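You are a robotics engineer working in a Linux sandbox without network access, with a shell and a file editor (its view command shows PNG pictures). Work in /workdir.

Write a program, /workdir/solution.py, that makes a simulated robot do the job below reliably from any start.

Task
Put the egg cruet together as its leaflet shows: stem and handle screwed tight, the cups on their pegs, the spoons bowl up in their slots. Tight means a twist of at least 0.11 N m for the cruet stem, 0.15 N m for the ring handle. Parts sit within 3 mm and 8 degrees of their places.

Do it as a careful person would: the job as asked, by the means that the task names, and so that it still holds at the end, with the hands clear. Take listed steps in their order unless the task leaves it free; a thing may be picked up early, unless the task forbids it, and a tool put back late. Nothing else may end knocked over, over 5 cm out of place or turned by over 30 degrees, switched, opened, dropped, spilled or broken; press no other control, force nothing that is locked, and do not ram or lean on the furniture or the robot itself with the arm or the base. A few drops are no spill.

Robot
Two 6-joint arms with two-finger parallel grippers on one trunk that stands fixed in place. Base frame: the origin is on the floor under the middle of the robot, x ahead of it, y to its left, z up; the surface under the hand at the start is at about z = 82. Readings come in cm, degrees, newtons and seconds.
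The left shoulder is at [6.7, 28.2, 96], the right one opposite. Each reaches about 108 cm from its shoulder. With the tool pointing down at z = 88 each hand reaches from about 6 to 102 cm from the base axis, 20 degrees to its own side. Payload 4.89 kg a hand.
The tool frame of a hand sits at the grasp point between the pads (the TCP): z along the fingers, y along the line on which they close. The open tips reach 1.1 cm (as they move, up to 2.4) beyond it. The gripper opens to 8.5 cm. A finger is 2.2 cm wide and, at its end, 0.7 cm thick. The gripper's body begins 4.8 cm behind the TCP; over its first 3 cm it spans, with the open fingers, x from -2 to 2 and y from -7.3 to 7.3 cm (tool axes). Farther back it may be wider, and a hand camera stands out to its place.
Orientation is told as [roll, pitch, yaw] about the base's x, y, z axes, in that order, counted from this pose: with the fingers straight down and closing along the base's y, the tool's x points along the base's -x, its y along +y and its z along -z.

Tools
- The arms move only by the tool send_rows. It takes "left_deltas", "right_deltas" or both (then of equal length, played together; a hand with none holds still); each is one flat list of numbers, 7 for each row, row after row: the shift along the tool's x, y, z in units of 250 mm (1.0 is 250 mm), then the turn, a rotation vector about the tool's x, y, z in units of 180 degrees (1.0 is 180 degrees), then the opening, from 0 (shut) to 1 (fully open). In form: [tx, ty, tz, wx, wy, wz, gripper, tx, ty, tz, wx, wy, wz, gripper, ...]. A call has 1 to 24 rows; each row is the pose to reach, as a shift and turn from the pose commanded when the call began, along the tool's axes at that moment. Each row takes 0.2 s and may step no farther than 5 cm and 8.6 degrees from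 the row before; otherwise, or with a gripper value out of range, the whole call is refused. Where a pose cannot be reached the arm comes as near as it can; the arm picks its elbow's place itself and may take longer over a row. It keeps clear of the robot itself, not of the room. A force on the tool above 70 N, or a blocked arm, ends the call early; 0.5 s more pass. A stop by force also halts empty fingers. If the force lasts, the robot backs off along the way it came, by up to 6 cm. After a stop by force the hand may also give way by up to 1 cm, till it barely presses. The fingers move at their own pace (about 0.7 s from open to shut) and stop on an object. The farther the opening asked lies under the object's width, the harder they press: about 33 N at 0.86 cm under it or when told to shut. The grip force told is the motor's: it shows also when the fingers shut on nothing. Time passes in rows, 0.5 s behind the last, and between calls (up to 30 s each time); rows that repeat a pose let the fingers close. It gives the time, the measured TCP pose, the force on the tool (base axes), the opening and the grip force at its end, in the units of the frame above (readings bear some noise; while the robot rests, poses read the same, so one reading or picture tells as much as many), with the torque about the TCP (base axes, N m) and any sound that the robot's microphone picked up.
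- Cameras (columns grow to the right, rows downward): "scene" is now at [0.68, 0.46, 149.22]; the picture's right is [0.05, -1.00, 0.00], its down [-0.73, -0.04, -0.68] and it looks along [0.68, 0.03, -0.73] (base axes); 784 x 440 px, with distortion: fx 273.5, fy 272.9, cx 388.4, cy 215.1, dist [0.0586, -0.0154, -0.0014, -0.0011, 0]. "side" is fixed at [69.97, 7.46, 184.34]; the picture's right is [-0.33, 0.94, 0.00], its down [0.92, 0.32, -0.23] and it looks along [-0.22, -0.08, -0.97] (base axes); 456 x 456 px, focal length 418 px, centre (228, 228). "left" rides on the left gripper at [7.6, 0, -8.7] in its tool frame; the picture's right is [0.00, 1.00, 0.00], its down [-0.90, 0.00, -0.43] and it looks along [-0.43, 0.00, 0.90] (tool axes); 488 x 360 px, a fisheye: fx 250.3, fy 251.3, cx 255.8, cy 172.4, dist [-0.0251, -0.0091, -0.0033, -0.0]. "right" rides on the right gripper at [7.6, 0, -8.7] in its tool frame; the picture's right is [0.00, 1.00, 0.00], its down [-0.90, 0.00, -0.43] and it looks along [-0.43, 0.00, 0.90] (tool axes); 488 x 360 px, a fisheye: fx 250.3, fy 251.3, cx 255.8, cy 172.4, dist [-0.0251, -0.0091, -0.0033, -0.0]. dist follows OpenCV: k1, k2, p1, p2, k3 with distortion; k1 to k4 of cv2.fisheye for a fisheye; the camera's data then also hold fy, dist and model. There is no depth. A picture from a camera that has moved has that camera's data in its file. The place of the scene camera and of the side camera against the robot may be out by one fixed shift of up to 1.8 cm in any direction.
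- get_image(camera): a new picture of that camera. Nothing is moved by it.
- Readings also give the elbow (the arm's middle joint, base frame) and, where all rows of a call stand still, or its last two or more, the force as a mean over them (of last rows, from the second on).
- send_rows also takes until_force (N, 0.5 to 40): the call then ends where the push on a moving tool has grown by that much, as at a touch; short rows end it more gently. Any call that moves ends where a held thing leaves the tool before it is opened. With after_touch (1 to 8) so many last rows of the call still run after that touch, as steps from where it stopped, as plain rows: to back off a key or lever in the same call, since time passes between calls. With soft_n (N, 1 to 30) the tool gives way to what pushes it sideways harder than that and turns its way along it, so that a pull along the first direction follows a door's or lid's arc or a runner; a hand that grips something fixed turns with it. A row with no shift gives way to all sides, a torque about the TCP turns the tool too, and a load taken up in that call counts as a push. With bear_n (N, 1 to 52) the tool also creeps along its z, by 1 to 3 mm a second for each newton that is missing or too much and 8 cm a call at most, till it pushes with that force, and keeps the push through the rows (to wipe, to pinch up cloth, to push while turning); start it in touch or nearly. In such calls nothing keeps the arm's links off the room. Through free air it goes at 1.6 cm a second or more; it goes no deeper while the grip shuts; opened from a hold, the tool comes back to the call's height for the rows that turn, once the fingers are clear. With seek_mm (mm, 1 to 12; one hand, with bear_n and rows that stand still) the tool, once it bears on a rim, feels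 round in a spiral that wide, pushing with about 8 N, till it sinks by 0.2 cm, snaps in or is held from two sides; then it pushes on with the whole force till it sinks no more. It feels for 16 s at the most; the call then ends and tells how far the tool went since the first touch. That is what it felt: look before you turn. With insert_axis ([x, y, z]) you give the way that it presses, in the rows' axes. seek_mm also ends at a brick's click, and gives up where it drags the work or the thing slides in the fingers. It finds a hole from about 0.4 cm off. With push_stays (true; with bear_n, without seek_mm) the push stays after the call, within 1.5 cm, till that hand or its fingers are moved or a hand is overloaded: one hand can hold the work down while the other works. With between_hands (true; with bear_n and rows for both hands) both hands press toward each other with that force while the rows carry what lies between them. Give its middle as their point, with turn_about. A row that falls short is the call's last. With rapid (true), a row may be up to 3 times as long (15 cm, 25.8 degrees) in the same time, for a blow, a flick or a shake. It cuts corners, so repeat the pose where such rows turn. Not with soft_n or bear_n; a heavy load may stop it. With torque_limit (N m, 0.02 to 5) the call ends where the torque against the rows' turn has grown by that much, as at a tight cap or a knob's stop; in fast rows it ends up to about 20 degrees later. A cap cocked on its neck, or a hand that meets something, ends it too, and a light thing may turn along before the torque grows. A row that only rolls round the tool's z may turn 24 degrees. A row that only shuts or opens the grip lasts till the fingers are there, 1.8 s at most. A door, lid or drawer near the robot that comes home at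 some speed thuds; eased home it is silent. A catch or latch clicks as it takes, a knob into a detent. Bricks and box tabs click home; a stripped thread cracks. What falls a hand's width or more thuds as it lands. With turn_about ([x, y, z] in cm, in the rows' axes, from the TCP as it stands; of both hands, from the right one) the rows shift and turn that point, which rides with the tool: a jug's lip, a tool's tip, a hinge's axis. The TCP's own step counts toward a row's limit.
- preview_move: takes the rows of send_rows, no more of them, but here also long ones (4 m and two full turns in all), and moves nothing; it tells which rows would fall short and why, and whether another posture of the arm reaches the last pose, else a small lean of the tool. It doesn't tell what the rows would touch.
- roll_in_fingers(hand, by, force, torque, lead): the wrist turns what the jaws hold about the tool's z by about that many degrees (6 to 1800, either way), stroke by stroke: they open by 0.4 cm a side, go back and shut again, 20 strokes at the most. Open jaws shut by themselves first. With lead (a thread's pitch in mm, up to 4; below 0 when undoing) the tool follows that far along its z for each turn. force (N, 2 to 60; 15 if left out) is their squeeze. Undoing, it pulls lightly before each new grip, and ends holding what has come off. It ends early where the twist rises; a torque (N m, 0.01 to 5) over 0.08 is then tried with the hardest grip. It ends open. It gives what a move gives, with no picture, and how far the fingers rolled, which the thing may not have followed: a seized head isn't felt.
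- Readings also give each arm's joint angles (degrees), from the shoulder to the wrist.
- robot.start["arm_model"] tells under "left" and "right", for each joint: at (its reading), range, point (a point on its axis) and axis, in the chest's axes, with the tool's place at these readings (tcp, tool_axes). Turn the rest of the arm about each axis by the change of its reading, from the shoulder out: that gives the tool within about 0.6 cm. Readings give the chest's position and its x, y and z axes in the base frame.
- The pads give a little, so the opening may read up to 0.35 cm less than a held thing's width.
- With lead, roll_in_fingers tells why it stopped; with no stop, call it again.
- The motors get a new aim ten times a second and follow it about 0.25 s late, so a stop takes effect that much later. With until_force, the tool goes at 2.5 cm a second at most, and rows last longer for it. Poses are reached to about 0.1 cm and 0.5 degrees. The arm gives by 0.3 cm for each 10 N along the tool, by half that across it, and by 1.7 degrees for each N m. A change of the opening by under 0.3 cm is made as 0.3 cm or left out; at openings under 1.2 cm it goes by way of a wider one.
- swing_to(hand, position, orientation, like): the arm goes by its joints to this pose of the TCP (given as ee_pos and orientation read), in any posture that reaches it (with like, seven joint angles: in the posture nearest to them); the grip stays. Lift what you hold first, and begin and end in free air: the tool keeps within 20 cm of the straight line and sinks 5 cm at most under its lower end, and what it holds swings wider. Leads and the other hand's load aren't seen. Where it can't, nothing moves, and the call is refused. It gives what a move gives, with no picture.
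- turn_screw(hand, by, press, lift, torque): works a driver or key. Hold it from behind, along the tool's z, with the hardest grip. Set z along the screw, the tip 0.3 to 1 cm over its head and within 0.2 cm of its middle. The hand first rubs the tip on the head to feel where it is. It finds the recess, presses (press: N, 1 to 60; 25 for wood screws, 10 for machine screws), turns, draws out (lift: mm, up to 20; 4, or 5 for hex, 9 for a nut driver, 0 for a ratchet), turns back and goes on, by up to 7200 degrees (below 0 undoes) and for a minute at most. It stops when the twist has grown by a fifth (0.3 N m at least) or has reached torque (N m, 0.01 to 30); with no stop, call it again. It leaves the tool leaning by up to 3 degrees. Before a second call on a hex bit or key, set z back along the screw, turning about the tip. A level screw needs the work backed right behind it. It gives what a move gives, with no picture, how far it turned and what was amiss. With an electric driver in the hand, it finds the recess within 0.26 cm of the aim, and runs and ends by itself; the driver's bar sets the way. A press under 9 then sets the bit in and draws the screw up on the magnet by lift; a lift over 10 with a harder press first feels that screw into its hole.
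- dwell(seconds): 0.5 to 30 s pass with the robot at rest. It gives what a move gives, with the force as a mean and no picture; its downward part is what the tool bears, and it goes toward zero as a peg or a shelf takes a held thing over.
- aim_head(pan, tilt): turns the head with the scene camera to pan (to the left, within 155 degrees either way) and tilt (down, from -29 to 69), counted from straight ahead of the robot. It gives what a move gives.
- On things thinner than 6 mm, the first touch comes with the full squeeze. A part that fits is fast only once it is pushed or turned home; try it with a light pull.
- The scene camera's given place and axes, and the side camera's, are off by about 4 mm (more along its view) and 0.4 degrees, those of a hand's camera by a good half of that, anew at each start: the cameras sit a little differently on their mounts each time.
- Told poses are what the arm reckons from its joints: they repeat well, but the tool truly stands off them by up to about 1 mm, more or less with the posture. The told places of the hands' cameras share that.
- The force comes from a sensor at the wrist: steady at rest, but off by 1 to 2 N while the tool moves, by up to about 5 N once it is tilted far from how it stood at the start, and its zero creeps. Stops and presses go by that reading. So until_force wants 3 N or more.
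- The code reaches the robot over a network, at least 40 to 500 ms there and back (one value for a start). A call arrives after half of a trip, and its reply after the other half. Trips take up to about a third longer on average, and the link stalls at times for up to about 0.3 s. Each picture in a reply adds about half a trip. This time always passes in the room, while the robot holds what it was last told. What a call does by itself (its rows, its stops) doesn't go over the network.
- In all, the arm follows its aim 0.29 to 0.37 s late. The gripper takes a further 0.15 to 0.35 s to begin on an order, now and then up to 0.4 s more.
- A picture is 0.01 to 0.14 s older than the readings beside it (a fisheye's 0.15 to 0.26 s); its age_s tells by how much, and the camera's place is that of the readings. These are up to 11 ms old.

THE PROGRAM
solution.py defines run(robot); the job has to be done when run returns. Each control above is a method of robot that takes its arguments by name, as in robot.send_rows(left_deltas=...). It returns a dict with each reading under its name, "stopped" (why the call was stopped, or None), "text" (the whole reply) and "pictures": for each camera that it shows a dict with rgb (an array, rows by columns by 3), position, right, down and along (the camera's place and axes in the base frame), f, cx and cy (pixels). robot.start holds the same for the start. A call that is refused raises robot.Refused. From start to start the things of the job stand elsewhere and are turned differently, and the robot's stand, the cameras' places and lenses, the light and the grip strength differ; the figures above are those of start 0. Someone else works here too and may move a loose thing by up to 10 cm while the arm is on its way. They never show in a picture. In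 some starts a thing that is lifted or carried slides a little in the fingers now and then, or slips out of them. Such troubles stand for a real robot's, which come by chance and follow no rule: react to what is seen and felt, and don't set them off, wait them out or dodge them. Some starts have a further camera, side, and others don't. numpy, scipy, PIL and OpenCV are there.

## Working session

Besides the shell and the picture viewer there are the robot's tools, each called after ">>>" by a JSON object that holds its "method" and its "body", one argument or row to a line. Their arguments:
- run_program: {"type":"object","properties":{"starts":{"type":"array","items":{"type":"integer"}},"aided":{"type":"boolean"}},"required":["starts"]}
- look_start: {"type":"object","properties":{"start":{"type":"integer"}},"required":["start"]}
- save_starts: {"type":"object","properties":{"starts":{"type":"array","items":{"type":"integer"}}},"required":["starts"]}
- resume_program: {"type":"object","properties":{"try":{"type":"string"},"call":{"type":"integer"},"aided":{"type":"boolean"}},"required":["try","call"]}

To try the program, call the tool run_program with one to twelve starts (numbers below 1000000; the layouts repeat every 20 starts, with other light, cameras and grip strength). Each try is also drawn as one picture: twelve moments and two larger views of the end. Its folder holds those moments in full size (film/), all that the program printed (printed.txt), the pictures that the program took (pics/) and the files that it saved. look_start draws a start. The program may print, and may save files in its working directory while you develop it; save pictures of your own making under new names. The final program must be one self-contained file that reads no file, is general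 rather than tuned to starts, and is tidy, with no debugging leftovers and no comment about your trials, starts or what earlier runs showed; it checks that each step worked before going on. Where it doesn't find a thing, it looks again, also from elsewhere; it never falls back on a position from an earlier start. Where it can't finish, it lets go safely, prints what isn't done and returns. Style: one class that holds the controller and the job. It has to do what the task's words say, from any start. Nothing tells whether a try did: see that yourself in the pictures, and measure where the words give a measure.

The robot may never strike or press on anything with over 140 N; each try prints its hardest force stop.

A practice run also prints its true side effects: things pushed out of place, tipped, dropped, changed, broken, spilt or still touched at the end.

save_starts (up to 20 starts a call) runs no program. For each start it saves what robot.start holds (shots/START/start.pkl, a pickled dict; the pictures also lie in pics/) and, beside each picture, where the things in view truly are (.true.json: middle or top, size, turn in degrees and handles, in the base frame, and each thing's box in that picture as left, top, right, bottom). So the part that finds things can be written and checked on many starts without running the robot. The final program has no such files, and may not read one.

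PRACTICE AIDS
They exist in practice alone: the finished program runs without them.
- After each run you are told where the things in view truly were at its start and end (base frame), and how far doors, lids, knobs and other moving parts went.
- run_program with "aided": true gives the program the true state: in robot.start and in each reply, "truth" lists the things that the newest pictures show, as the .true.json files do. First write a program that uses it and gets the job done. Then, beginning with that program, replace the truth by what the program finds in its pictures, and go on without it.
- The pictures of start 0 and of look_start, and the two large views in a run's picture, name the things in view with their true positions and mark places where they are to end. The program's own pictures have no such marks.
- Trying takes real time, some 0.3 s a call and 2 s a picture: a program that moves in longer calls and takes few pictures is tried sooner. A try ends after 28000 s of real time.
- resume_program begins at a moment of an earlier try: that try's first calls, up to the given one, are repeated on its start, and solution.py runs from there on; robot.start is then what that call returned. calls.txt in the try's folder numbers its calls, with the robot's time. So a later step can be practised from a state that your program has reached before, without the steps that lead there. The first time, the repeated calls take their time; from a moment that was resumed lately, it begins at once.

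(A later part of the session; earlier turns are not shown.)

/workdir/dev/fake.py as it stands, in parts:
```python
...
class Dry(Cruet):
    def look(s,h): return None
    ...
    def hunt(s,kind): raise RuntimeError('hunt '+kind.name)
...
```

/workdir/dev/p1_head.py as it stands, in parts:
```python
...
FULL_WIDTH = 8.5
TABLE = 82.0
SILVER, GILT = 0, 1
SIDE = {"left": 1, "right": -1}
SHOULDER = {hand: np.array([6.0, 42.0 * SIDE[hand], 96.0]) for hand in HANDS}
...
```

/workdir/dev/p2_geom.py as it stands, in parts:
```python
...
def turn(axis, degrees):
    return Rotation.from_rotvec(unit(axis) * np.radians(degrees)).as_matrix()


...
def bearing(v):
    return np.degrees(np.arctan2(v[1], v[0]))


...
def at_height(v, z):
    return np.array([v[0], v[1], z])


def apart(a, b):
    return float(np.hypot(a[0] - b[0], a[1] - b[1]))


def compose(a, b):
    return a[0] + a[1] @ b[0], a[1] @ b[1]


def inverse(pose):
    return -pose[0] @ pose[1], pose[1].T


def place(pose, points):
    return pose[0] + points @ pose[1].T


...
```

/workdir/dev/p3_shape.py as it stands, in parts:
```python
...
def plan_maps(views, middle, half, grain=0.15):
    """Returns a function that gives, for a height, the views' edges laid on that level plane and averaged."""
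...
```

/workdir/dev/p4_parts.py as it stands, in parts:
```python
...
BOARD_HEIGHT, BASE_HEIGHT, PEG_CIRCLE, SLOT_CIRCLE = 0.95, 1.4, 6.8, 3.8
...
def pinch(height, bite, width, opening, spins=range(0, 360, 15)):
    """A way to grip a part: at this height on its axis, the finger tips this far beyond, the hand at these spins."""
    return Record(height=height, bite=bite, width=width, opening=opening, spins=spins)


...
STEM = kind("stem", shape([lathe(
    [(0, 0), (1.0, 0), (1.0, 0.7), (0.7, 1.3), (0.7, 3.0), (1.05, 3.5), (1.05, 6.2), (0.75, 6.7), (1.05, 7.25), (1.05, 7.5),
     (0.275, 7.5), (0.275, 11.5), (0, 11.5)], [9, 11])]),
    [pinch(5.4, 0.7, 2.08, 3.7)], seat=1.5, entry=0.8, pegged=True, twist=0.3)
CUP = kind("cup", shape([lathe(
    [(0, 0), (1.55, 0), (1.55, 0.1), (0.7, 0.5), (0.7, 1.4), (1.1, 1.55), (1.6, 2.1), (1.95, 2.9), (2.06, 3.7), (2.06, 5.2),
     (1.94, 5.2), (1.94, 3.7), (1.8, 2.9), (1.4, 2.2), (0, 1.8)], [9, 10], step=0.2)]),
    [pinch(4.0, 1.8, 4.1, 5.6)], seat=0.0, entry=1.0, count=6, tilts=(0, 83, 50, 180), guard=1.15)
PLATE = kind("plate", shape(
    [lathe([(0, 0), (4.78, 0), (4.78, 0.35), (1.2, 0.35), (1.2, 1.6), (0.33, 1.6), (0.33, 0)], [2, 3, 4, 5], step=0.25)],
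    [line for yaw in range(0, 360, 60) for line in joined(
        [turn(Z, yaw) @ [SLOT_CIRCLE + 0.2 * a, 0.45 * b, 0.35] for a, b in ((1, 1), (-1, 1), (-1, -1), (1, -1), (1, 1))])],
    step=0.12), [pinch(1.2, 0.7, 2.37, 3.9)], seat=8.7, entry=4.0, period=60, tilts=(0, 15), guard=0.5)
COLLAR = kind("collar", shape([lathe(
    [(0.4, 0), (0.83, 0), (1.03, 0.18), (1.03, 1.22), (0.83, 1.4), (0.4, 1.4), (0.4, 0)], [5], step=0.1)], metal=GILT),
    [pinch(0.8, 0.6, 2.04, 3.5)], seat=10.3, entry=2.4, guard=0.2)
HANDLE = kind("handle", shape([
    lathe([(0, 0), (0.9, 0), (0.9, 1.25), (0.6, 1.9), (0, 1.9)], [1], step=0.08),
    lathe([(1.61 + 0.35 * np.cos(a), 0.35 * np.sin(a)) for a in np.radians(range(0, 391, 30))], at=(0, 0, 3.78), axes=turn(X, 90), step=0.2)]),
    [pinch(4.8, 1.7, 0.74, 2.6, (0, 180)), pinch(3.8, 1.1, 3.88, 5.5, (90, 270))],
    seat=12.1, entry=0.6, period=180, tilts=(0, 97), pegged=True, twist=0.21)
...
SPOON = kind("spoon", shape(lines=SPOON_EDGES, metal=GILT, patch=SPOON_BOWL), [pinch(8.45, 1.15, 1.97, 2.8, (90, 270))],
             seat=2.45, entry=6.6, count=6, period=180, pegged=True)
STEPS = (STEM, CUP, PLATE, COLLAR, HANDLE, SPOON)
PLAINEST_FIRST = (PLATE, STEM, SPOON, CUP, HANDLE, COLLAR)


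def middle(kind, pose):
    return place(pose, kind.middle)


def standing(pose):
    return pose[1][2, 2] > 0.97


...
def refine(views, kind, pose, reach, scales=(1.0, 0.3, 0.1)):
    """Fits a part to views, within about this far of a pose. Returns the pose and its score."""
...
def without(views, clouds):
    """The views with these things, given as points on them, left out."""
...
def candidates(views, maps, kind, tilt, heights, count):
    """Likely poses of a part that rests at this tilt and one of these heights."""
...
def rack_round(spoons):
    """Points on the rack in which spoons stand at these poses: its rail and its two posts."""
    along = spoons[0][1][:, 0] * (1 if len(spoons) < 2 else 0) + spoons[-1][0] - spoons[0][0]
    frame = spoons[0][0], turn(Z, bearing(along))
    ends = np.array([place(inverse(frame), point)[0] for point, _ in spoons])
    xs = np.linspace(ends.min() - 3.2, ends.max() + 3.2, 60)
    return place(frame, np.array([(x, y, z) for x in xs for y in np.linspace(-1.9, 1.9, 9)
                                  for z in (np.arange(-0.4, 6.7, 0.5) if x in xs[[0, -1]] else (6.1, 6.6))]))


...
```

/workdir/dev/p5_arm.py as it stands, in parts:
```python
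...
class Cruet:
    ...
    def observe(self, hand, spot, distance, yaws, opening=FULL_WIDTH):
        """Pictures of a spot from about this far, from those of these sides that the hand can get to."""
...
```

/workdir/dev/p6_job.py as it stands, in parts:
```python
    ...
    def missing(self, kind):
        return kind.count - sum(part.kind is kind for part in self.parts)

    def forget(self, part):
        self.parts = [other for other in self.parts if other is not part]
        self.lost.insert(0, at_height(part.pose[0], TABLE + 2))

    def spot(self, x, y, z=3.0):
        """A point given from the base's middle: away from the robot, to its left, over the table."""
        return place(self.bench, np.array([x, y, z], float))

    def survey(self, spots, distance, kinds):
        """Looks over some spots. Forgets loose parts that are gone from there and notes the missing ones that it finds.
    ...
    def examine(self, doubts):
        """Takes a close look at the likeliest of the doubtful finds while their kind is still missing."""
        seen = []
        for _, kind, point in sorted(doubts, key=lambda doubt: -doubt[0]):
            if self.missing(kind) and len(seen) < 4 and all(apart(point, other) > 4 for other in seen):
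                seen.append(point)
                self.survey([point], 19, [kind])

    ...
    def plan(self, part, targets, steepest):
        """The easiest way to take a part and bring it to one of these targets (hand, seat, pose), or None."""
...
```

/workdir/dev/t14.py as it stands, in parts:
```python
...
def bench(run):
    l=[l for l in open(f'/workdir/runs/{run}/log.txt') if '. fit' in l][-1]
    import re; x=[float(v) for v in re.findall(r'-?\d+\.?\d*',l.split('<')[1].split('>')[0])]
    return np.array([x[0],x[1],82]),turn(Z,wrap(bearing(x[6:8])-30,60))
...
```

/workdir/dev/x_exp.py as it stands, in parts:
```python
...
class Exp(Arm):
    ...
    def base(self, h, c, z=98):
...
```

```bash
cd /workdir/dev; head -c 29000 p6_job.py
```

```text
    # ------------------------------------------------------------ finding the parts

    def missing(self, kind):
        return kind.count - sum(part.kind is kind for part in self.parts)

    def forget(self, part):
        self.parts = [other for other in self.parts if other is not part]
        self.lost.insert(0, at_height(part.pose[0], TABLE + 2))

    def spot(self, x, y, z=3.0):
        """A point given from the base's middle: away from the robot, to its left, over the table."""
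        return place(self.bench, np.array([x, y, z], float))

    def survey(self, spots, distance, kinds):
        """Looks over some spots. Forgets loose parts that are gone from there and notes the missing ones that it finds.

        Returns the doubtful finds as (likeness, kind, place).
        """
        hand = "left" if (spots[0] - self.bench[0]) @ self.bench[1][:, 1] > 0 else "right"
        views = [view for i, spot in enumerate(spots)
                 for view in self.observe(hand, spot, distance, SIDE[hand] * (-1) ** i * np.array([-55, 0, 55]))]
        centre, half = np.mean(spots, 0), np.ptp(spots, axis=0)[:2] / 2 + 0.5 * distance
        if len(views) < 2:
            return []
        for part in list(self.parts):
            if part.seat is None and all(np.abs(part.pose[0] - centre)[:2] < half - 3):
                if likeness(views, part.kind, refine(views, part.kind, part.pose, 0.4, (1.0, 0.3))[0]) < 0.3:
                    self.forget(part)
        doubts = []
        for kind in kinds:
            for tilt in kind.tilts:
                if self.missing(kind):
                    doubts += self.detect(views, centre, half, kind, tilt, 0.5 if distance > 25 else 0.42)
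        return doubts

    def detect(self, views, centre, half, kind, tilt, enough):
        views = without(views, [self.fixtures["base"]] + [place(part.pose, part.kind.look.skin) for part in self.parts])
        maps = plan_maps(views, centre, half)
        x, y, _ = place(inverse(self.bench), np.dstack(np.broadcast_arrays(maps.xs[None], maps.ys[:, None], 0))).T
        maps.barred = ((x > 12.5) | (np.abs(y) > 48) | (np.hypot(x, y) < 9)).T
        heights = (1.55,) if kind is SPOON and not tilt else (0.0, BOARD_HEIGHT)
        poses = candidates(views, maps, kind, tilt, heights, self.missing(kind) + (8 if tilt else 2))
        doubts = []
        for score, pose in sorted(((likeness(views, kind, pose), pose) for pose in poses), key=lambda found: -found[0]):
            point = middle(kind, pose)
            if any(apart(point, middle(part.kind, part.pose)) < 1.8 for part in self.parts):
                continue
            if score >= enough and self.missing(kind):
                self.parts.append(Record(kind=kind, pose=pose, seat=None, tight=False, passed=False))
            elif score > 0.3:
                doubts.append((score, kind, point))
        return doubts

    def examine(self, doubts):
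        """Takes a close look at the likeliest of the doubtful finds while their kind is still missing."""
        seen = []
        for _, kind, point in sorted(doubts, key=lambda doubt: -doubt[0]):
            if self.missing(kind) and len(seen) < 4 and all(apart(point, other) > 4 for other in seen):
                seen.append(point)
                self.survey([point], 19, [kind])

    def take_stock(self):
        """Looks over the board and the tray on the two sides of the base."""
        doubts = self.survey([self.spot(-1, 21), self.spot(-1, 33)], 30, [k for k in PLAINEST_FIRST if k is not CUP])
        spoons = sorted((part.pose for part in self.parts if part.kind is SPOON and standing(part.pose)),
                        key=lambda pose: pose[0][1])
        if spoons:
            self.fixtures["rack"] = rack_round(spoons)
        self.examine(doubts + self.survey([self.spot(-1, -21), self.spot(-1, -33)], 30, [CUP]))

    def hunt(self, kind):
        """Looks for a part where one was last seen, then all over the work place."""
        count = self.missing(kind)
        areas = [[point] for point in self.lost[:2]]
        for x in (2, -18):
            for side in ((-1, 1) if kind is CUP else (1, -1)):
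                areas += [[self.spot(x, side * y) for y in ys] for ys in ((20, 36), (4,))]
        for spots in areas:
            self.examine(self.survey(spots, 27, [kind]))
            if self.missing(kind) < count:
                return
        raise Setback(f"a {kind.name} is not to be found")

    # ------------------------------------------------------------ planning

    def strain(self, room, hand, pose, width, back, lift, bound):
        """What speaks against working at a pose that is left backward or upward; infinite from the bound on."""
        arm = posture(hand, pose)
        cost = ((angle_between(pose[1][:, 2], -Z) / 20) ** 2 + (arm.roll / 130) ** 4 + 0.5 * max(0.0, 4 - arm.spare)
                + 0.015 * apart(pose[0], SHOULDER[hand]) + 0.2 * (hand != self.busy))
        gap = 1.2
        for near in (pose, backed(pose, back / 2), backed(pose, back), raised(pose, lift)):
            if cost + 3 * (1.2 - gap) >= bound or gap < 0.25:
                return np.inf
            gap = min(gap, self.clearance(room, hand, near, width))
        return cost + 3 * (1.2 - gap) if gap >= 0.25 else np.inf

    def plan(self, part, targets, steepest):
        """The easiest way to take a part and bring it to one of these targets (hand, seat, pose), or None."""
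        kind, room = part.kind, self.room(part)
        best, bound, puts = None, 40.0, {}
        for grasp in grasps(kind, part.pose, steepest):
            width, back = grasp.pinch.opening, stand_off(kind, grasp.hold)
            picks = {hand: self.strain(room, hand, compose(part.pose, grasp.hold), width, back, self.lift(part), bound)
                     for hand in HANDS}
            for hand, seat, target in targets:
                if picks[hand] < bound:
                    put = compose(target, grasp.hold)
                    key = hand, width, *np.round(put[0], 1), *np.round(put[1].ravel(), 2)
                    if key not in puts:
                        lift = 2.2 + (0 if seat is None else kind.entry)
                        above = lowest_tip(put, grasp.pinch.width) > TABLE + 0.05
                        puts[key] = self.strain(room, hand, put, width, back, lift, bound) if above else np.inf
                    if picks[hand] + puts[key] < bound:
                        bound = picks[hand] + puts[key]
                        best = Record(hand=hand, grasp=grasp, seat=seat, target=target, cost=bound)
        return best

    def lift(self, part):
        """How far a part has to be lifted to be free."""
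        sunk = part.seat is not None or (part.kind.pegged and standing(part.pose))
        return 2.2 + (max(part.kind.entry, 1.2) if sunk else 0)

    def seats(self, kind):
        """The free places on the cruet for this kind of part, as targets."""
        taken = [part.seat for part in self.parts if part.kind is kind]
        targets = []
        for hand, (point, axes) in self.base.items():
            point, spins = point + kind.seat * Z, range(0, 360, 15)
            if kind is SPOON:
                plate = next(part for part in self.parts if part.kind is PLATE)
                point, axes = point + flat(plate.pose[0] - self.base[plate.hand][0]), plate.pose[1]
            for seat in set(range(kind.count)).difference(taken):
                out = axes @ heading(60 * seat)
                if kind is SPOON:
                    spins = [60 * seat - 90]
                elif kind is PLATE:
                    spins = range(30, 360, 60)
                centre = point + out * (PEG_CIRCLE if kind is CUP else SLOT_CIRCLE if kind is SPOON else 0)
                targets += [(hand, seat, (centre, axes @ turn(Z, spin))) for spin in spins]
        return targets

    def free_spot(self, part):
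        """A place on the bare table in front of the base."""
        room = self.room(part)
        return max((self.spot(-20, y, 0) for y in (0, -8, 8, -16, 16)), key=lambda spot: min(room.query(spot)[0], 10.0))

    def stands(self, part):
        """Targets on the bare table, upright."""
        spot = self.free_spot(part)
        return [(hand, None, resting(part.kind, spot, yaw, 0)) for hand in HANDS for yaw in range(0, 360, 15)]

    def beds(self, part, onward):
        """Targets on the bare table, lying so that the part can be brought on to these others from there."""
        spot, pose = self.free_spot(part), part.pose
        targets = []
        for yaw in range(0, 360, 30):
            part.pose = resting(part.kind, spot, yaw, part.kind.tilts[1])
            if self.plan(part, onward, 65):
                targets += [(hand, None, part.pose) for hand in HANDS]
        part.pose = pose
        return targets

    def fetch(self, kind):
        """Brings one more part of this kind to its seat, or a stage nearer to it."""
        loose = [part for part in self.parts if part.kind is kind and part.seat is None]
        if not loose:
            return self.hunt(kind)
        seats = self.seats(kind)
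        for part in sorted(loose, key=lambda part: (not standing(part.pose), abs(part.pose[0][1] - self.bench[0][1]))):
            onward = seats if kind is SPOON else self.stands(part)
            if standing(part.pose):
                plan = self.plan(part, seats, 32) or (kind is not SPOON and self.plan(part, onward, 32))
            else:
                plan = (self.plan(part, onward, 65) or self.plan(part, self.beds(part, onward), 50)
                        or self.plan(part, seats, 32))
            if plan:
                return self.carry(part, plan)
        for part in self.parts:
            plan = kind is SPOON and part.kind is kind and part.seat is not None and not part.passed and self.plan(part, seats, 32)
            if plan:
                part.passed = True
                return self.carry(part, plan)
        self.forget(loose[0])
        raise Setback(f"no way to take the {kind.name}")

    # ------------------------------------------------------------ handling the parts

    def carry(self, part, plan):
        hand, kind, grasp = plan.hand, part.kind, plan.grasp
        planned = compose(plan.target, grasp.hold)
        hold = self.take(hand, part, grasp)
        hold = self.lower(hand, part, grasp.pinch, hold, plan.target, 0.0 if plan.seat is None else kind.entry)
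        self.grip(hand, grasp.pinch.opening)
        self.held = None
        part.pose, part.seat, part.hand = plan.target, plan.seat, hand
        self.move(hand, backed(self.pose(hand), stand_off(kind, hold)), step=2.5)
        self.confirm([self.look(hand)], part, 0.3)

    def confirm(self, views, part, reach):
        """The pose at which these views show a part; it is forgotten if they do not show it."""
        pose = refine(views, part.kind, part.pose, reach)[0]
        if likeness(views, part.kind, pose) < 0.25 or likeness(views[-1:], part.kind, pose) < 0.15:
            self.forget(part)
            raise Setback(f"the {part.kind.name} is not where it was")
        return pose

    def approach(self, hand, part, grasp):
        """Measures a part from two sides and puts the open fingers round it. Returns the hold."""
        kind, opening = part.kind, grasp.pinch.opening
        pose = compose(part.pose, grasp.hold)
        yaw, back = lean_and_yaw(hand, pose)[1], stand_off(kind, grasp.hold)
        aside = yaw - np.copysign(70, yaw - lean_and_yaw(hand, self.pose(hand))[1])
        views = self.observe(hand, place(part.pose, Z * grasp.pinch.height), 19, [aside])
        self.travel(hand, backed(pose, back), opening)
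        point, axes = self.confirm(views + [self.look(hand)], part, 0.5)
        for floor in (TABLE, TABLE + BOARD_HEIGHT):
            if standing(part.pose) and abs(point[2] - floor) < 0.35:
                point = at_height(point, floor)
        part.pose = point, axes
        hold = hold_of(kind, part.pose, grasp)
        pose = compose(part.pose, hold)
        if self.move(hand, backed(pose, back - 0.8), pose, step=0.5, until_force=5):
            if np.linalg.norm(self.pose(hand)[0] - pose[0]) > 0.4:
                self.move(hand, backed(pose, back))
                self.forget(part)
                raise Setback(f"the fingers met something at the {kind.name}")
        return hold

    def take(self, hand, part, grasp):
        """Grips a part and lifts it free. Returns the hold."""
        hold = self.approach(hand, part, grasp)
        if abs(self.grip(hand, 0.0) - grasp.pinch.width) > 0.35:
            self.grip(hand, grasp.pinch.opening)
            self.move(hand, backed(self.pose(hand), stand_off(part.kind, hold)), step=2.5)
            self.forget(part)
            raise Setback(f"the fingers missed the {part.kind.name}")
        hold = compose(inverse(part.pose), self.pose(hand))
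        self.held = Record(hand=hand, part=part, hold=hold, pinch=grasp.pinch)
        self.move(hand, raised(self.pose(hand), self.lift(part)), step=1.5)
        part.seat = None
        return hold

    def check_hold(self, hand, part, pinch, hold):
        """The hold as the hand's camera shows it: the part may have slid down or swivelled between the pads."""
        kind, view, tool = part.kind, self.look(hand), self.pose(hand)
        if abs(self.reading(hand, "gripper_width") - pinch.width) > 1.0:
            raise Setback(f"the {kind.name} has left the fingers")
        point, axes = compose(tool, inverse(hold))
        found = [fit([view], kind.look, (point - slid * Z, axes),
                     [shift(Z, 0.25), swing(tool[1][:, 1], 2, axes[:, 2] * pinch.height + slid * Z)])
                 for slid in np.arange(0.0, 2.1, 0.5)]
        pose, score = max(found, key=lambda candidate: candidate[1])
        if score < found[0][1] + 0.08:
            pose = found[0][0]
        if kind is SPOON:
            return compose(inverse(pose), tool)
        slid = point[2] - pose[0][2]
        return compose(inverse((point - slid * Z, axes)), tool) if slid > 0.3 else hold

    def lower(self, hand, part, pinch, hold, target, entry):
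        """Brings the held part down onto its target, which it enters by this far. Returns the hold."""
        kind = part.kind
        self.travel(hand, raised(compose(target, hold), entry + 2.2), held=part, hold=hold)
        heights = np.r_[np.arange(entry + 0.5, entry - 0.45, -0.16), np.arange(entry - 0.5, 0.5, -0.55),
                        np.arange(min(0.5, entry - 0.5), -0.45, -0.16)]
        for aside in (0.0, 0.0, 0.15, -0.15, 0.3, -0.3):
            hold = self.check_hold(hand, part, pinch, hold)
            point, axes = compose(target, hold)
            point = point + aside * target[1][:, 1]
            self.move(hand, (point + (entry + 0.6) * Z, axes))
            self.play(hand, [(point + height * Z, axes) for height in heights], until_force=4)
            high = self.pose(hand)[0][2] - point[2]
            if entry and high > min(0.6, entry / 2) and kind is not SPOON:
                self.play(hand, [self.pose(hand)] * 2, bear_n=8, seek_mm=4, insert_axis=(-axes[2]).tolist())
                high = self.pose(hand)[0][2] - point[2]
            if high < min(0.6, entry / 2) or not entry:
                return hold
            self.move(hand, raised(self.pose(hand), entry + 1.5 - high))
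        raise Setback(f"the {kind.name} does not go onto its seat")

    def twist(self, hand, count):
        return np.mean([self.call("dwell", seconds=0.5)[f"{hand}_ft_torque"][2] for _ in range(count)])

    def screw(self, part):
        """Turns a seated part in half turns till it is snug, then in small steps till it has its twist."""
        kind, pinch, room = part.kind, part.kind.pinches[0], self.room(part)
        grasp = Record(pinch=pinch, spin=0, lean=0)
        hold = hold_of(kind, part.pose, grasp)
        point, back = compose(part.pose, hold)[0], stand_off(kind, hold)
        hand = min(HANDS, key=lambda hand: self.strain(
            room, hand, (point, pointing(posture(hand, (point, DOWN)).pan)), pinch.opening, back, 0, np.inf))
        point = at_height(self.base[hand][0], point[2])
        last = posture(hand, (point, DOWN)).pan - 90
        yaw = last + (110 + wrap(bearing(part.pose[1][:, 0]) - last - 110, 180) if kind.period else 180)
        wide = 1.3 + 2 * np.abs(kind.look.skin[:, 0]).max()
        self.travel(hand, (point + back * Z, pointing(yaw)), wide)
        self.confirm([self.look(hand)], part, 0.3)
        if self.move(hand, (point, pointing(yaw)), step=0.5, until_force=5):
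            raise Setback(f"the fingers met something at the {kind.name}")
        zero, snug = self.twist(hand, 4), False
        for _ in range(18):
            if abs(self.grip(hand, 0.0) - pinch.width) > 0.45:
                break
            while yaw > last + 3 and not part.tight:
                if not snug:
                    steps = np.linspace(yaw, last, int(np.ceil((yaw - last) / 7.6)) + 1)[1:25]
                    here = self.pose(hand)[0]
                    snug = 12 * self.play(hand, [(here, pointing(step)) for step in steps], bear_n=4, torque_limit=0.1)
                else:
                    self.play(hand, [(self.pose(hand)[0], pointing(yaw - 3.5))])
                    twist = self.reading(hand, "ft_torque")[2] - zero
                    part.tight = twist > kind.twist - 0.04 and self.twist(hand, 3) - zero > kind.twist - 0.02
                    snug -= twist < 0.06
                yaw = lean_and_yaw(hand, self.pose(hand))[1]
            self.grip(hand, wide)
            if part.tight:
                part.pose = part.pose[0] - 0.35 * Z, turn(Z, yaw)
                self.move(hand, raised(self.pose(hand), back), step=2.5)
                return
            yaw += 180
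            self.play(hand, [(point, pointing(yaw - 180))] + [(point, pointing(yaw - step)) for step in np.arange(157.5, -1, -22.5)]
                      + [(point, pointing(yaw))])
        raise Setback(f"the {kind.name} does not come tight")

    def measure_plate(self):
        plate = next(part for part in self.parts if part.kind is PLATE)
        plate.hand = self.busy
        views = self.observe(plate.hand, plate.pose[0], 21, [-60, 0, 60])
        point, axes = plate.pose
        freedoms = [swing(Z, 5), shift(X, 0.2), shift(Y, 0.2), shift(Z, 0.2)]
        plate.pose = max((fit(views, PLATE.look, (point, axes @ turn(Z, yaw)), freedoms) for yaw in range(-24, 31, 8)),
                         key=lambda found: found[1])[0]

    # ------------------------------------------------------------ the job

    def undone(self):
        """The first kind of part that is not yet as the leaflet shows, or None."""
        for kind in STEPS:
            if sum(part.kind is kind and part.seat is not None and (part.tight or not kind.twist)
                   for part in self.parts) < kind.count:
                return kind

    def advance(self, kind):
        seated = [part for part in self.parts if part.kind is kind and part.seat is not None]
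        if len(seated) < kind.count:
            self.fetch(kind)
        else:
            self.screw(seated[0])
            if kind is HANDLE:
                self.measure_plate()

    def recover(self):
        """Frees the hand after a setback: what it still holds is set down on the table."""
        held, self.held = self.held, None
        hand = self.busy
        if held:
            held.part.pose = compose(self.pose(hand), inverse(held.hold))
            try:
                if self.reading(hand, "gripper_width") > held.pinch.width - 1.0:
                    axes = held.part.pose[1]
                    target = self.free_spot(held.part) - Z * (held.part.kind.look.skin @ axes[2]).min(), axes
                    self.move(hand, raised(self.pose(hand), 3.0))
                    self.lower(hand, held.part, held.pinch, held.hold, target, 0.0)
                    held.part.pose = target
            finally:
                self.forget(held.part)
                self.grip(hand, held.pinch.opening)
        elif self.opening[hand] == 0.0:
            self.grip(hand, float(self.reading(hand, "gripper_width")) + 1.2)
        self.move(hand, backed(self.pose(hand), 4.0), step=1.0, until_force=10)

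    def assemble(self):
        self.find_base()
        self.take_stock()
        setbacks = 0
        while self.undone() and setbacks < 6:
            try:
                self.advance(self.undone())
            except Setback as setback:
                print("Setback:", setback)
                setbacks += 1
                self.recover()
        self.park(self.busy)
        print("undone", self.undone() and self.undone().name, "t", self.state["t"])


def run(robot):
    Cruet(robot).assemble()
```

```bash
cd /workdir/dev; cat dbg.py; echo ------; cat dbg2.py; echo ------; cat fake.py; echo ------; cat all.sh mk.sh go2.sh; echo -----; cat t21.py; echo ----; cat off.py
```

```text
# ---------------------------------------------------------------- DEV ONLY
import pickle, traceback, time, functools
np.set_printoptions(suppress=True, precision=2, linewidth=220)
_log = open('log.txt', 'w')
_depth = [0]; _n = [0]


def log(*a):
    print(' ' * _depth[0] + ' '.join(str(x) for x in a), file=_log, flush=True)


def brief(v):
    if isinstance(v, tuple) and len(v) == 2 and isinstance(v[1], np.ndarray) and v[1].shape == (3, 3):
        return '<%s z%s x%s>' % (v[0], v[1][:, 2], v[1][:, 0])
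    if isinstance(v, Record):
        if hasattr(v, 'rgb'): return 'view%s' % getattr(v, 'n', '')
        if hasattr(v, 'kind') and hasattr(v, 'pose'): return '%s@%s' % (v.kind.name, brief(v.pose))
        if hasattr(v, 'name'): return v.name
        return '{' + ' '.join('%s=%s' % (k, brief(x)) for k, x in vars(v).items()) + '}'
    if isinstance(v, (list, tuple)): return '[' + ','.join(brief(x) for x in v[:6]) + (',..%d' % len(v) if len(v) > 6 else '') + ']'
    if isinstance(v, float): return '%.2f' % v
    if isinstance(v, np.ndarray) and v.size > 9: return 'array'
    return str(v)[:90]


def _trace(name):
    f = getattr(Cruet, name)
    def g(self, *a, **k):
        log('>', name, 't=%.0f' % self.state['t'], *map(brief, a), *('%s=%s' % (x, brief(y)) for x, y in k.items())); _depth[0] += 1
        try:
            r = f(self, *a, **k)
        except Exception as e:
            log('!!', name, type(e).__name__, str(e)[:200])
            if not isinstance(e, Setback) and not hasattr(e, 'seen'): e.seen = 1; log(traceback.format_exc())
            raise
        finally:
            _depth[0] -= 1
        if r is not None: log(' =', brief(r))
        return r
    setattr(Cruet, name, g)


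def _wrap():
    call, look = Cruet.call, Cruet.look
    def call2(self, control, **a):
        r = call(self, control, **a)
        h = next((k[:-7] for k in a if k.endswith('_deltas')), None)
        if h:
            o = {k: v for k, v in a.items() if not k.endswith('_deltas')}
            log('. t=%.1f %s n=%d %s' % (r['t'], h[0], len(a[h + '_deltas']) // 7, o or ''), r[h + '_ee_pos'], r[h + '_orientation'], 'F', r[h + '_wrist_force'], 'Tz', r[h + '_ft_torque'][2], 'w', r[h + '_gripper_width'], ('STOP ' + r['stopped'][:150]) if r['stopped'] else '')
        for l in r['text'].split('\n'):
            if any(w in l.lower() for w in ('thud', 'crack', 'click', 'sound', 'short', 'first touch')): log('. TEXT', l[:200])
        return r
    def look2(self, hand):
        v = look(self, hand); _n[0] += 1; v.n = _n[0]
        d = {k: x for k, x in vars(v).items() if k not in ('field', 'valid', 'tints')}
        d.update(valid=np.packbits(v.valid > 0.5), tool=self.pose(hand), hand=hand, truth=self.state.get('truth'), t=self.state['t'], width=self.state[hand + '_gripper_width'])
        d['rgb'] = cv2.imencode('.png', v.rgb)[1]
        pickle.dump(d, open('v%03d.pkl' % v.n, 'wb')); log('. view', v.n, hand, 'share %.2f' % self.mount[hand].share if v.n < 12 else '')
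        return v
    Cruet.call, Cruet.look = call2, look2
    for name, f in list(vars(Cruet).items()):
        if callable(f) and name not in QUIET and not name.startswith('_'): _trace(name)
    global fit
    fit0 = fit
    def fit(views, part, pose, freedoms, scales=(1.0, 0.3, 0.1)):
        r = fit0(views, part, pose, freedoms, scales)
        if len(scales) > 2: log('. fit', brief(views), brief(r[0]), 'moved', r[0][0] - pose[0], 'score %.2f' % r[1], match(views, part, r[0])[0])
        return r


QUIET = {'call', 'reading', 'pose', 'play', 'move', 'grip', 'room', 'fence', 'clearance', 'route', 'look', 'calibrate', 'strain', 'seats', 'travel', 'park', 'missing', 'spot', 'lift', 'undone', 'stands', 'free_spot', 'advance', 'observe', 'detect', 'confirm', 'check_hold'}
_wrap()
------


# ---------------------------------------------------------------- DEV ONLY: truth
NAMES = {'stem': 'cruet stem', 'cup': 'plated egg cup', 'plate': 'slotted spoon plate', 'collar': 'gilt collar', 'handle': 'ring handle', 'spoon': 'egg spoon'}
pickle_done = []


def true_of(self, kind, pose, tag):
    ts = [t for t in self.state.get('truth') or [] if t['name'] == NAMES[kind.name]]
    if ts:
        m = middle(kind, pose); t = min(ts, key=lambda t: np.linalg.norm(m - t['centre']))
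        log('. TRUE', tag, kind.name, 'true-model', t['centre'] - m, 'tilt %s/%.0f yaw %s/%.0f' % (t['tilt'], angle_between(pose[1][:, 2], Z), t['yaw'], bearing(pose[1][:, 0])))


def _wrap2():
    confirm, check, assemble, detect = Cruet.confirm, Cruet.check_hold, Cruet.assemble, Cruet.detect
    def confirm2(self, views, part, reach):
        try:
            pose = confirm(self, views, part, reach)
        except Setback:
            true_of(self, part.kind, part.pose, 'lost'); raise
        log('. likeness %.2f' % likeness(views, part.kind, pose))
        true_of(self, part.kind, pose, 'confirm'); return pose
    def check2(self, hand, part, pinch, hold):
        new = check(self, hand, part, pinch, hold)
        pickle.dump((part.kind.name, vars(pinch), hold), open('h%03d.pkl' % _n[0], 'wb'))
        true_of(self, part.kind, compose(self.pose(hand), inverse(hold)), 'hold0')
        if new is not hold: true_of(self, part.kind, compose(self.pose(hand), inverse(new)), 'hold1')
        return new
    def detect2(self, views, centre, half, kind, tilt, enough):
        n = len(self.parts); d = detect(self, views, centre, half, kind, tilt, enough)
        for p in self.parts[n:]:
            log('. found %.2f' % likeness(views, kind, p.pose), brief(p))
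            ts = [t for t in self.robot.start.get('truth') or [] if t['name'] == NAMES[kind.name]]
            if ts: log('. off start truth %.2f' % min(np.linalg.norm(middle(kind, p.pose) - t['centre']) for t in ts))
        return d
    def assemble2(self):
        pickle.dump(self.robot.start.get('truth'), open('truth.pkl', 'wb'))
        assemble(self)
    Cruet.confirm, Cruet.check_hold, Cruet.assemble, Cruet.detect = confirm2, check2, assemble2, detect2


_wrap2()


def _wrap3():
    stock = Cruet.take_stock
    def stock2(self):
        stock(self)
        pickle.dump(dict(parts=[(p.kind.name, p.pose) for p in self.parts], base=self.base, bench=self.bench, fixtures=self.fixtures, state={k: v for k, v in self.state.items() if k not in ('pictures', 'arm_model')}), open('stock.pkl', 'wb'))
    Cruet.take_stock = stock2


_wrap3()
------
"""kinematic dry run of the planner on stored stocks"""
import sys, pickle, time, glob, os
for f in sorted(glob.glob("/workdir/dev/p[1-6]_*.py")): exec(compile(open(f).read(),f,'exec'))
np.set_printoptions(suppress=True,precision=1,linewidth=200)
KK={k.name:k for k in STEPS}
class Robot:
    Refused=ValueError
    def __init__(s,state): s.start=state; s.s=dict(state); s.s['t']=0; s.s['stopped']=None
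    def send_rows(s,**a):
        h='left' if 'left_deltas' in a else 'right'; R=np.reshape(a[h+'_deltas'],(-1,7)); assert len(R)<=24,len(R)
        p=np.array(s.s[h+'_ee_pos']); A=Rotation.from_euler('xyz',s.s[h+'_orientation'],degrees=True).as_matrix()@DOWN
        last=np.zeros(3),Rotation.identity()
        for r in R:
            q=r[:3]*25,Rotation.from_rotvec(r[3:6]*np.pi); w=(last[1].inv()*q[1]).as_rotvec(degrees=True)
            assert np.linalg.norm(q[0]-last[0])<=5 and np.linalg.norm(w)<=(24 if np.hypot(*w[:2])<.5 else 8.6),(w,q[0]-last[0]); last=q
        s.s[h+'_ee_pos']=p+A@last[0]; s.s[h+'_orientation']=Rotation.from_matrix(A@last[1].as_matrix()@DOWN).as_euler('xyz',degrees=True)
        s.s[h+'_gripper_width']=max(R[-1,6]*8.5,s.w); s.s['t']+=.2*len(R)+.7; s.s['stopped']='torque' if 'torque_limit' in a else None; s.s[h+'_ft_torque']=[0,0,.4 if R[-1,6]==0 else 0]
        return dict(s.s)
    def dwell(s,seconds):
        for h in HANDS: s.s[h+'_ft_torque']=[0,0,.4 if s.c.opening[h]==0 else 0]
        return dict(s.s)
class Dry(Cruet):
    def look(s,h): return None
    def confirm(s,v,part,reach): return part.pose
    def check_hold(s,h,part,pinch,hold): return hold
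    def measure_plate(s): pass
    def screw(s,part): s.robot.w=part.kind.pinches[0].width; Cruet.screw(s,part); s.out.append('screw '+s.busy[0])
    def carry(s,part,plan):
        s.robot.w=plan.grasp.pinch.width; put=compose(plan.target,plan.grasp.hold)
        s.out.append('%s%s %s %.0f/%.0f c%.1f'%(part.kind.name,'' if plan.seat is not None else '*' if standing(plan.target) else '_',plan.hand[0],plan.grasp.slant,angle_between(put[1][:,2],-Z),plan.cost))
        Cruet.carry(s,part,plan)
    def hunt(s,kind): raise RuntimeError('hunt '+kind.name)
def dry(run):
    S=pickle.load(open(f'/workdir/runs/{run}/stock.pkl','rb')); r=Robot(S['state']); r.w=0; c=Dry(r); r.c=c; c.out=[]
    c.base,c.bench,c.fixtures=S['base'],S['bench'],S['fixtures']; c.busy='right'; parts=[(n,p) for n,p in S['parts'] if p[1][2,2]>.99 or not os.path.exists(f'/workdir/runs/{run}/close.pkl')]
    parts+=[(d[1],d[4]) for d in pickle.load(open('/workdir/dev/close_true.pkl','rb')) if d[0]==run]
    c.parts=[Record(kind=KK[n],pose=p,seat=None,tight=False,passed=False) for n,p in parts]; t=time.time()
    try:
        for i in range(40):
            if c.undone(): c.advance(c.undone())
    except (Setback,RuntimeError) as e: c.out.append('!!'+str(e))
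    print(run,'robot %.0fs cpu %.0fs'%(c.state['t'],time.time()-t),' | '.join(c.out),flush=True); return c
if __name__=='__main__':
    R=[os.path.basename(r) for r in sorted(glob.glob('/workdir/runs/016_*'))]
    for run in (R[int(sys.argv[1])::2] if len(sys.argv[1])==1 else sys.argv[1:]): dry(run)
------
cd /workdir/dev; ./mk.sh p1_head.py p2_geom.py p3_shape.py p4_parts.py p5_arm.py p6_job.py dbg.py dbg2.py "$@"; python3 -c "
import os; os.chdir('/tmp'); exec(open('/workdir/solution.py').read())"
#!/bin/bash
# mk.sh files... : concatenate into solution.py
cd /workdir/dev; cat "$@" | grep -v '^from geo' > ../solution.py
export OMP_NUM_THREADS=1 OPENBLAS_NUM_THREADS=1
(python3 $1 0 > /tmp/a.txt & python3 $1 1 > /tmp/b.txt; wait); cat /tmp/a.txt /tmp/b.txt | sort | grep -E "$2"
-----
from t14 import *
KK={'cup':CUP,'handle':HANDLE}
D=pickle.load(open('close_true.pkl','rb')); part=int(sys.argv[1])
for i,(run,name,ns,t,true) in enumerate(D):
    if i%2!=part: continue
    k=KK[name]; S=pickle.load(open(f'/workdir/runs/{run}/stock.pkl','rb')); B=S['bench']
    known=[place(p,{kk.name:kk for kk in STEPS}[n].look.skin) for n,p in S['parts'] if p[1][2,2]>.99 and n!='collar']
    first=min(c[0] for _,c in pickle.load(open(f'/workdir/runs/{run}/close.pkl','rb')))
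    for far in (0,1):
        V=dvs(run,ns if not far else list(range(first-6,first)) if k is CUP else list(range(first-12,first-6)))
        V=without(V,known+[S['fixtures']['base']]); t0=time.time()
        if far: maps=plan_maps(V,place(B,np.array([-1.,-27 if k is CUP else 27,0])),(15,21))
        else: maps=plan_maps(V,np.array(t['centre'])+[1,-1,0],(9.5,9.5))
        x, y, _ = place(inverse(B), np.dstack(np.broadcast_arrays(maps.xs[None], maps.ys[:, None], 0))).T
        maps.barred = ((x > 11.8) | (np.abs(y) > 48) | (np.hypot(x, y) < 9)).T
        tilt=50 if t['tilt']<60 else k.tilts[1]
        C=candidates(V,maps,k,tilt,(0,BOARD_HEIGHT),14 if k is CUP else 6)
        C=[p for p in C if place(inverse(B),middle(k,p))[0]<11.5]
        others=[d[4] for d in D if d[0]==run and d[1]==name]
        ok=lambda p,q: np.linalg.norm(middle(k,p)-middle(k,q))<.35 and angle_between(p[1][:,2],q[1][:,2])<8
        L=[(likeness(V,k,p),p) for p in C]
        good=max([l for l,p in L if ok(p,true)],default=0); bad=max([(l,apart(middle(k,p),t['centre'])) for l,p in L if not any(ok(p,q) for q in others)],default=(0,0))
        print(name+('F' if far else 'C'),run[-2:],'true %.2f found %.2f false %.2f (%.1f away) %.0fs'%(likeness(V,k,refine(V,k,true,.2)[0]),good,*bad,time.time()-t0),'' if good>bad[0] else '<<<')
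----
"""offline helpers on top of the solution parts"""
import glob, json, pickle, os, sys, time
import geo
from geo import sheet, start, truth, load
for f in sorted(glob.glob("/workdir/dev/p[1-4]_*.py")): exec(compile(open(f).read(),f,'exec'))
np.set_printoptions(suppress=True,precision=2,linewidth=200)
A0=np.array([[0,1,0],[-0.9028,0,-0.4301],[-0.4301,0,0.9028]]).T; A0/=np.linalg.norm(A0,axis=0)
TOLD={'left':np.array([7.5665,.0992,-8.5307]),'right':np.array([7.5688,.1203,-8.785])}
def cal_views(pics,hand,calpics=None,widths=None):
    V=[make_view(p) for p in pics]; calpics=calpics or pics
    v=moved(V[0],TOLD[hand],A0); v.rgb=np.median([p['rgb'] for p in calpics],0)
    m,q=calibrate_mount(v); out=[]
    for i,w in enumerate(V):
        R=w.axes@A0.T; p=w.position-R@TOLD[hand]; w=moved(w,p+R@m.position,R@m.axes); w.valid=open_area(m,8.5 if widths is None else widths[i]); w.field=w.field*w.valid[...,None]; w.tool=(p,R); out.append(w)
    return out
def run_views(run,hand,skip=1):
    fs=sorted(glob.glob(f'/workdir/runs/{run}/pics/*{hand}.png')); P=[load(f) for f in fs]
    return cal_views(P[skip:],hand,P)
def draw(view,part,pose,half=None,size=400,dots=True,centre=None):
    pts,_=outline(part,(view.position-pose[0])@pose[1]); u=project(view,pose[0]+pts@pose[1].T)
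    c=(u.max(0)+u.min(0))/2 if centre is None else project(view,centre); half=half or (np.ptp(u,axis=0).max()/2+8); k=size/(2*half)
    im=cv2.warpAffine(view.rgb,np.array([[k,0,size/2-k*c[0]],[0,k,size/2-k*c[1]]]),(size,size),flags=cv2.INTER_CUBIC)
    if dots:
        for p in (u-c)*k+size/2: cv2.circle(im,(int(round(p[0])),int(round(p[1]))),1,(0,255,255),-1)
    return im
def label(im,t): cv2.putText(im,str(t),(3,14),0,0.5,(255,0,255),1); return im
def lv(f):
    v=Record(**pickle.load(open(f,'rb'))); v.field=edge_field(v.rgb)*v.valid[...,None]; v.tints=metal_tints(v.rgb)*v.valid[...,None]; return v
def lvs(run,pat='*'): return [lv(f) for f in sorted(glob.glob(f'/workdir/runs/{run}/v[0-9][0-9][0-9]_{pat}.pkl'))]
def dv(run,n):
    d=pickle.load(open(f'/workdir/runs/{run}/v{n:03d}.pkl','rb')); v=Record(**d); v.rgb=cv2.imdecode(v.rgb,1)
    v.valid=np.unpackbits(v.valid).reshape(v.rgb.shape[:2]).astype(np.float32); v.field=edge_field(v.rgb)*v.valid[...,None]; v.tints=metal_tints(v.rgb)*v.valid[...,None]; return v
def dvs(run,ns=None):
    ns=ns or sorted(int(os.path.basename(f)[1:4]) for f in glob.glob(f'/workdir/runs/{run}/v[0-9][0-9][0-9].pkl'))
    return [dv(run,n) for n in ns]
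def tr(run): return pickle.load(open(f'/workdir/runs/{run}/truth.pkl','rb'))
```

```bash
cd /workdir/dev; python3 - <<'EOF'
import re
s=open('p6_job.py').read()
a=s.index('    def survey(self'); b=s.index('    def hunt(self')
s=s[:a]+'''    def survey(self, spots, distance, kinds):
        """Looks over some spots. Forgets loose parts that are gone from there and notes the missing ones that it finds.

        What lies, or is doubtful from afar, gets a close look.
        """
        hand = "left" if (spots[0] - self.bench[0]) @ self.bench[1][:, 1] > 0 else "right"
        views = [view for i, spot in enumerate(spots)
                 for view in self.observe(hand, spot, distance, SIDE[hand] * (-1) ** i * np.array([-55, 0, 55]))]
        centre, half = np.mean(spots, 0), np.ptp(spots, axis=0)[:2] / 2 + 0.5 * distance
        if len(views) < 2:
            return
        for part in list(self.parts):
            if part.seat is None and all(np.abs(part.pose[0] - centre)[:2] < half - 3):
                if likeness(views, part.kind, refine(views, part.kind, part.pose, 0.4, (1.0, 0.3))[0]) < 0.3:
                    self.forget(part)
        for kind in kinds:
            doubts, seen = [], []
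            for tilt in kind.tilts:
                if self.missing(kind):
                    enough = 0.45 if distance <= CLOSE else np.inf if tilt else 0.5
                    doubts += self.detect(views, centre, half, kind, tilt, enough)
            for _, point in sorted(doubts, key=lambda doubt: -doubt[0]) if distance > CLOSE else ():
                if self.missing(kind) and len(seen) < 4 and all(apart(point, other) > 5 for other in seen):
                    seen.append(point)
                    self.survey([point], CLOSE, [kind])

    def detect(self, views, centre, half, kind, tilt, enough):
        """Notes the parts that the views show well enough. Returns the doubtful ones as (likeness, place)."""
        views = without(views, [self.fixtures["base"]] + [place(part.pose, part.kind.look.skin) for part in self.parts])
        maps = plan_maps(views, centre, half)
        x, y, _ = place(inverse(self.bench), np.dstack(np.broadcast_arrays(maps.xs[None], maps.ys[:, None], 0))).T
        maps.barred = ((x > 11.8) | (np.abs(y) > 48) | (np.hypot(x, y) < 9)).T
        racked = kind is SPOON and not tilt
        poses = candidates(views, maps, kind, tilt, (1.55,) if racked else (0.0, BOARD_HEIGHT),
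                           self.missing(kind) + (11 if tilt else 2))
        doubts = []
        for score, pose in sorted(((likeness(views, kind, pose), pose) for pose in poses), key=lambda found: -found[0]):
            point = middle(kind, pose)
            if place(inverse(self.bench), point)[0] < 11.5 and all(
                    apart(point, middle(part.kind, part.pose)) > 1.8 for part in self.parts):
                if score >= enough and self.missing(kind):
                    self.parts.append(Record(kind=kind, pose=pose, seat=None, tight=False, passed=False))
                elif score > 0.3:
                    doubts.append((score, point))
        spoons = [part.pose for part in self.parts if part.kind is SPOON and part.seat is None and standing(part.pose)]
        if racked and len(spoons) > 1 and "rack" not in self.fixtures:
            self.fixtures["rack"] = rack_round(sorted(spoons, key=lambda pose: pose[0][1]))
        return doubts

    def take_stock(self):
        """Looks over the board and the tray on the two sides of the base."""
        self.survey([self.spot(-1, 21), self.spot(-1, 33)], 30, (PLATE, STEM, SPOON, HANDLE, COLLAR))
        self.survey([self.spot(-1, -21), self.spot(-1, -33)], 30, [CUP])

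'''+s[b:]
s=s.replace("self.examine(self.survey(spots, 27, [kind]))","self.survey(spots, 27, [kind])")
s=s.replace("        planned = compose(plan.target, grasp.hold)\n","")
s=s.replace("Z * grasp.pinch.height), 19, [aside])","Z * grasp.pinch.height), CLOSE, [aside])")
s=s.replace('''        for floor in (TABLE, TABLE + BOARD_HEIGHT):
            if standing(part.pose) and abs(point[2] - floor) < 0.35:
                point = at_height(point, floor)
''','''        if part.seat is None and not (kind is SPOON and standing(part.pose)):
            gaps = TABLE + np.array([0, BOARD_HEIGHT, BASE_HEIGHT]) - place((point, axes), kind.look.skin)[:, 2].min()
            gap = min(gaps[:2 + (apart(point, self.bench[0]) < 9)], key=abs)
            point = point + Z * gap * (abs(gap) < 0.45)
''')
open('p6_job.py','w').write(s)
s=open('p4_parts.py').read()
s=s.replace("PLAINEST_FIRST = (PLATE, STEM, SPOON, CUP, HANDLE, COLLAR)\n","")
s=s.replace("along = spoons[0][1][:, 0] * (1 if len(spoons) < 2 else 0) + spoons[-1][0] - spoons[0][0]\n    frame = spoons[0][0], turn(Z, bearing(along))","frame = spoons[0][0], turn(Z, bearing(spoons[-1][0] - spoons[0][0]))")
open('p4_parts.py','w').write(s)
s=open('p1_head.py').read()
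s=s.replace("TABLE = 82.0\n","TABLE = 82.0\nCLOSE = 19.0\n")
open('p1_head.py','w').write(s)
s=open('fake.py').read()
s=s.replace('''for f in sorted(glob.glob("/workdir/dev/p[1-6]_*.py")): exec(compile(open(f).read(),f,'exec'))''','''open('/tmp/all%s.py'%os.getpid(),'w').write(''.join(open(f).read() for f in sorted(glob.glob("/workdir/dev/p[1-6]_*.py")))); exec(compile(open('/tmp/all%s.py'%os.getpid()).read(),'/tmp/all%s.py'%os.getpid(),'exec'))''')
open('fake.py','w').write(s)
EOF
time bash go2.sh fake.py .
```

```text
016_start61 robot 477s cpu 12s stem r 0/0 c2.1 | screw r | cup r 0/0 c3.3 | cup r 0/0 c1.9 | cup r 0/0 c1.9 | cup r 0/0 c1.9 | cup* r 32/50 c10.3 | cup r 0/0 c1.7 | cup* r 32/50 c10.3 | cup r 0/0 c4.0 | plate r 10/10 c3.0 | collar r 0/0 c6.7 | handle* l 57/40 c15.5 | handle r 0/0 c2.0 | screw r | spoon r 0/0 c5.8 | spoon r 10/10 c7.4 | spoon r 10/10 c7.7 | spoon l 10/10 c7.7 | spoon l 10/10 c7.9 | spoon r 10/10 c9.0
016_start65 robot 207s cpu 9s stem l 0/0 c2.2 | screw l | cup r 0/0 c2.2 | cup r 0/0 c1.8 | cup r 0/0 c2.4 | cup r 0/0 c1.9 | cup r 0/0 c1.9 | cup r 0/0 c4.2 | plate r 10/10 c3.2 | collar r 20/20 c7.4 | !!no clear way for the right hand
016_start66 robot 255s cpu 10s stem l 0/0 c2.3 | screw l | cup r 0/0 c2.3 | cup r 0/0 c1.9 | cup r 0/0 c1.9 | cup r 0/0 c2.0 | cup r 0/0 c2.0 | cup* r 33/50 c10.5 | cup r 0/0 c4.2 | plate r 10/10 c3.3 | collar r 0/0 c4.1 | handle* l 56/40 c16.1 | !!no clear way for the left hand
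016_start67 robot 219s cpu 9s stem l 10/10 c3.2 | screw r | cup r 0/0 c2.3 | cup r 0/0 c2.2 | cup r 0/0 c2.3 | cup r 10/10 c4.7 | cup r 0/0 c2.4 | cup* r 33/50 c10.8 | cup r 0/0 c4.5 | plate r 10/10 c3.6 | !!no way to take the collar
016_start68 robot 172s cpu 5s stem r 0/0 c2.2 | screw r | cup r 0/0 c2.3 | cup r 0/0 c1.8 | cup r 0/0 c1.9 | cup r 0/0 c1.8 | cup* r 44/40 c10.3 | cup r 0/0 c1.7 | !!hunt cup
016_start71 robot 142s cpu 4s stem l 0/0 c2.2 | screw l | cup r 0/0 c2.2 | cup r 0/0 c1.9 | cup r 0/0 c1.9 | cup r 0/0 c1.9 | cup* l 21/70 c18.1 | !!no clear way for the left hand
016_start73 robot 240s cpu 15s stem l 0/0 c2.5 | screw l | cup r 0/0 c2.9 | cup r 0/0 c2.0 | cup r 0/0 c3.2 | cup r 0/0 c2.1 | cup r 0/0 c2.0 | cup* r 32/50 c10.5 | cup r 0/0 c4.2 | plate r 10/10 c3.3 | collar r 0/0 c4.1 | !!no way to take the handle
016_start75 robot 425s cpu 9s stem l 10/10 c3.2 | screw r | cup r 0/0 c3.8 | cup r 0/0 c2.7 | cup r 0/0 c2.3 | cup r 0/0 c2.5 | cup r 0/0 c2.4 | cup* r 31/50 c10.7 | cup r 10/10 c5.1 | plate r 10/10 c3.8 | collar l 10/10 c4.9 | handle l 10/10 c3.2 | screw r | spoon l 10/10 c7.8 | spoon l 10/10 c8.1 | spoon r 30/30 c12.5 | spoon r 10/10 c9.0 | spoon l 10/10 c8.5 | !!no way to take the spoon
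016_start78 robot 199s cpu 6s stem r 0/0 c2.1 | screw r | cup r 0/0 c1.5 | cup r 10/10 c2.7 | cup r 0/0 c1.6 | cup r 0/0 c1.9 | cup r 0/0 c1.8 | cup* r 42/40 c9.8 | cup r 0/0 c3.9 | plate r 10/10 c3.0 | !!no clear way for the right hand
016_start83 robot 508s cpu 21s stem r 0/0 c2.0 | screw r | cup r 0/0 c1.6 | cup r 0/0 c1.7 | cup r 0/0 c1.7 | cup r 0/0 c1.8 | cup* r 31/50 c10.0 | cup r 0/0 c1.6 | cup_ r 12/7 c3.0 | cup* r 33/50 c11.8 | cup r 0/0 c3.9 | plate r 10/10 c2.9 | collar r 0/0 c6.4 | handle_ r 43/43 c13.6 | handle* r 37/60 c14.3 | handle r 0/0 c1.5 | screw r | spoon r 0/0 c5.8 | spoon r 10/10 c7.5 | spoon r 10/10 c7.6 | spoon r 10/10 c7.8 | spoon r 10/10 c8.7 | spoon r 10/10 c8.7
real	0m52.081s
user	1m37.874s
sys	0m1.278s
```

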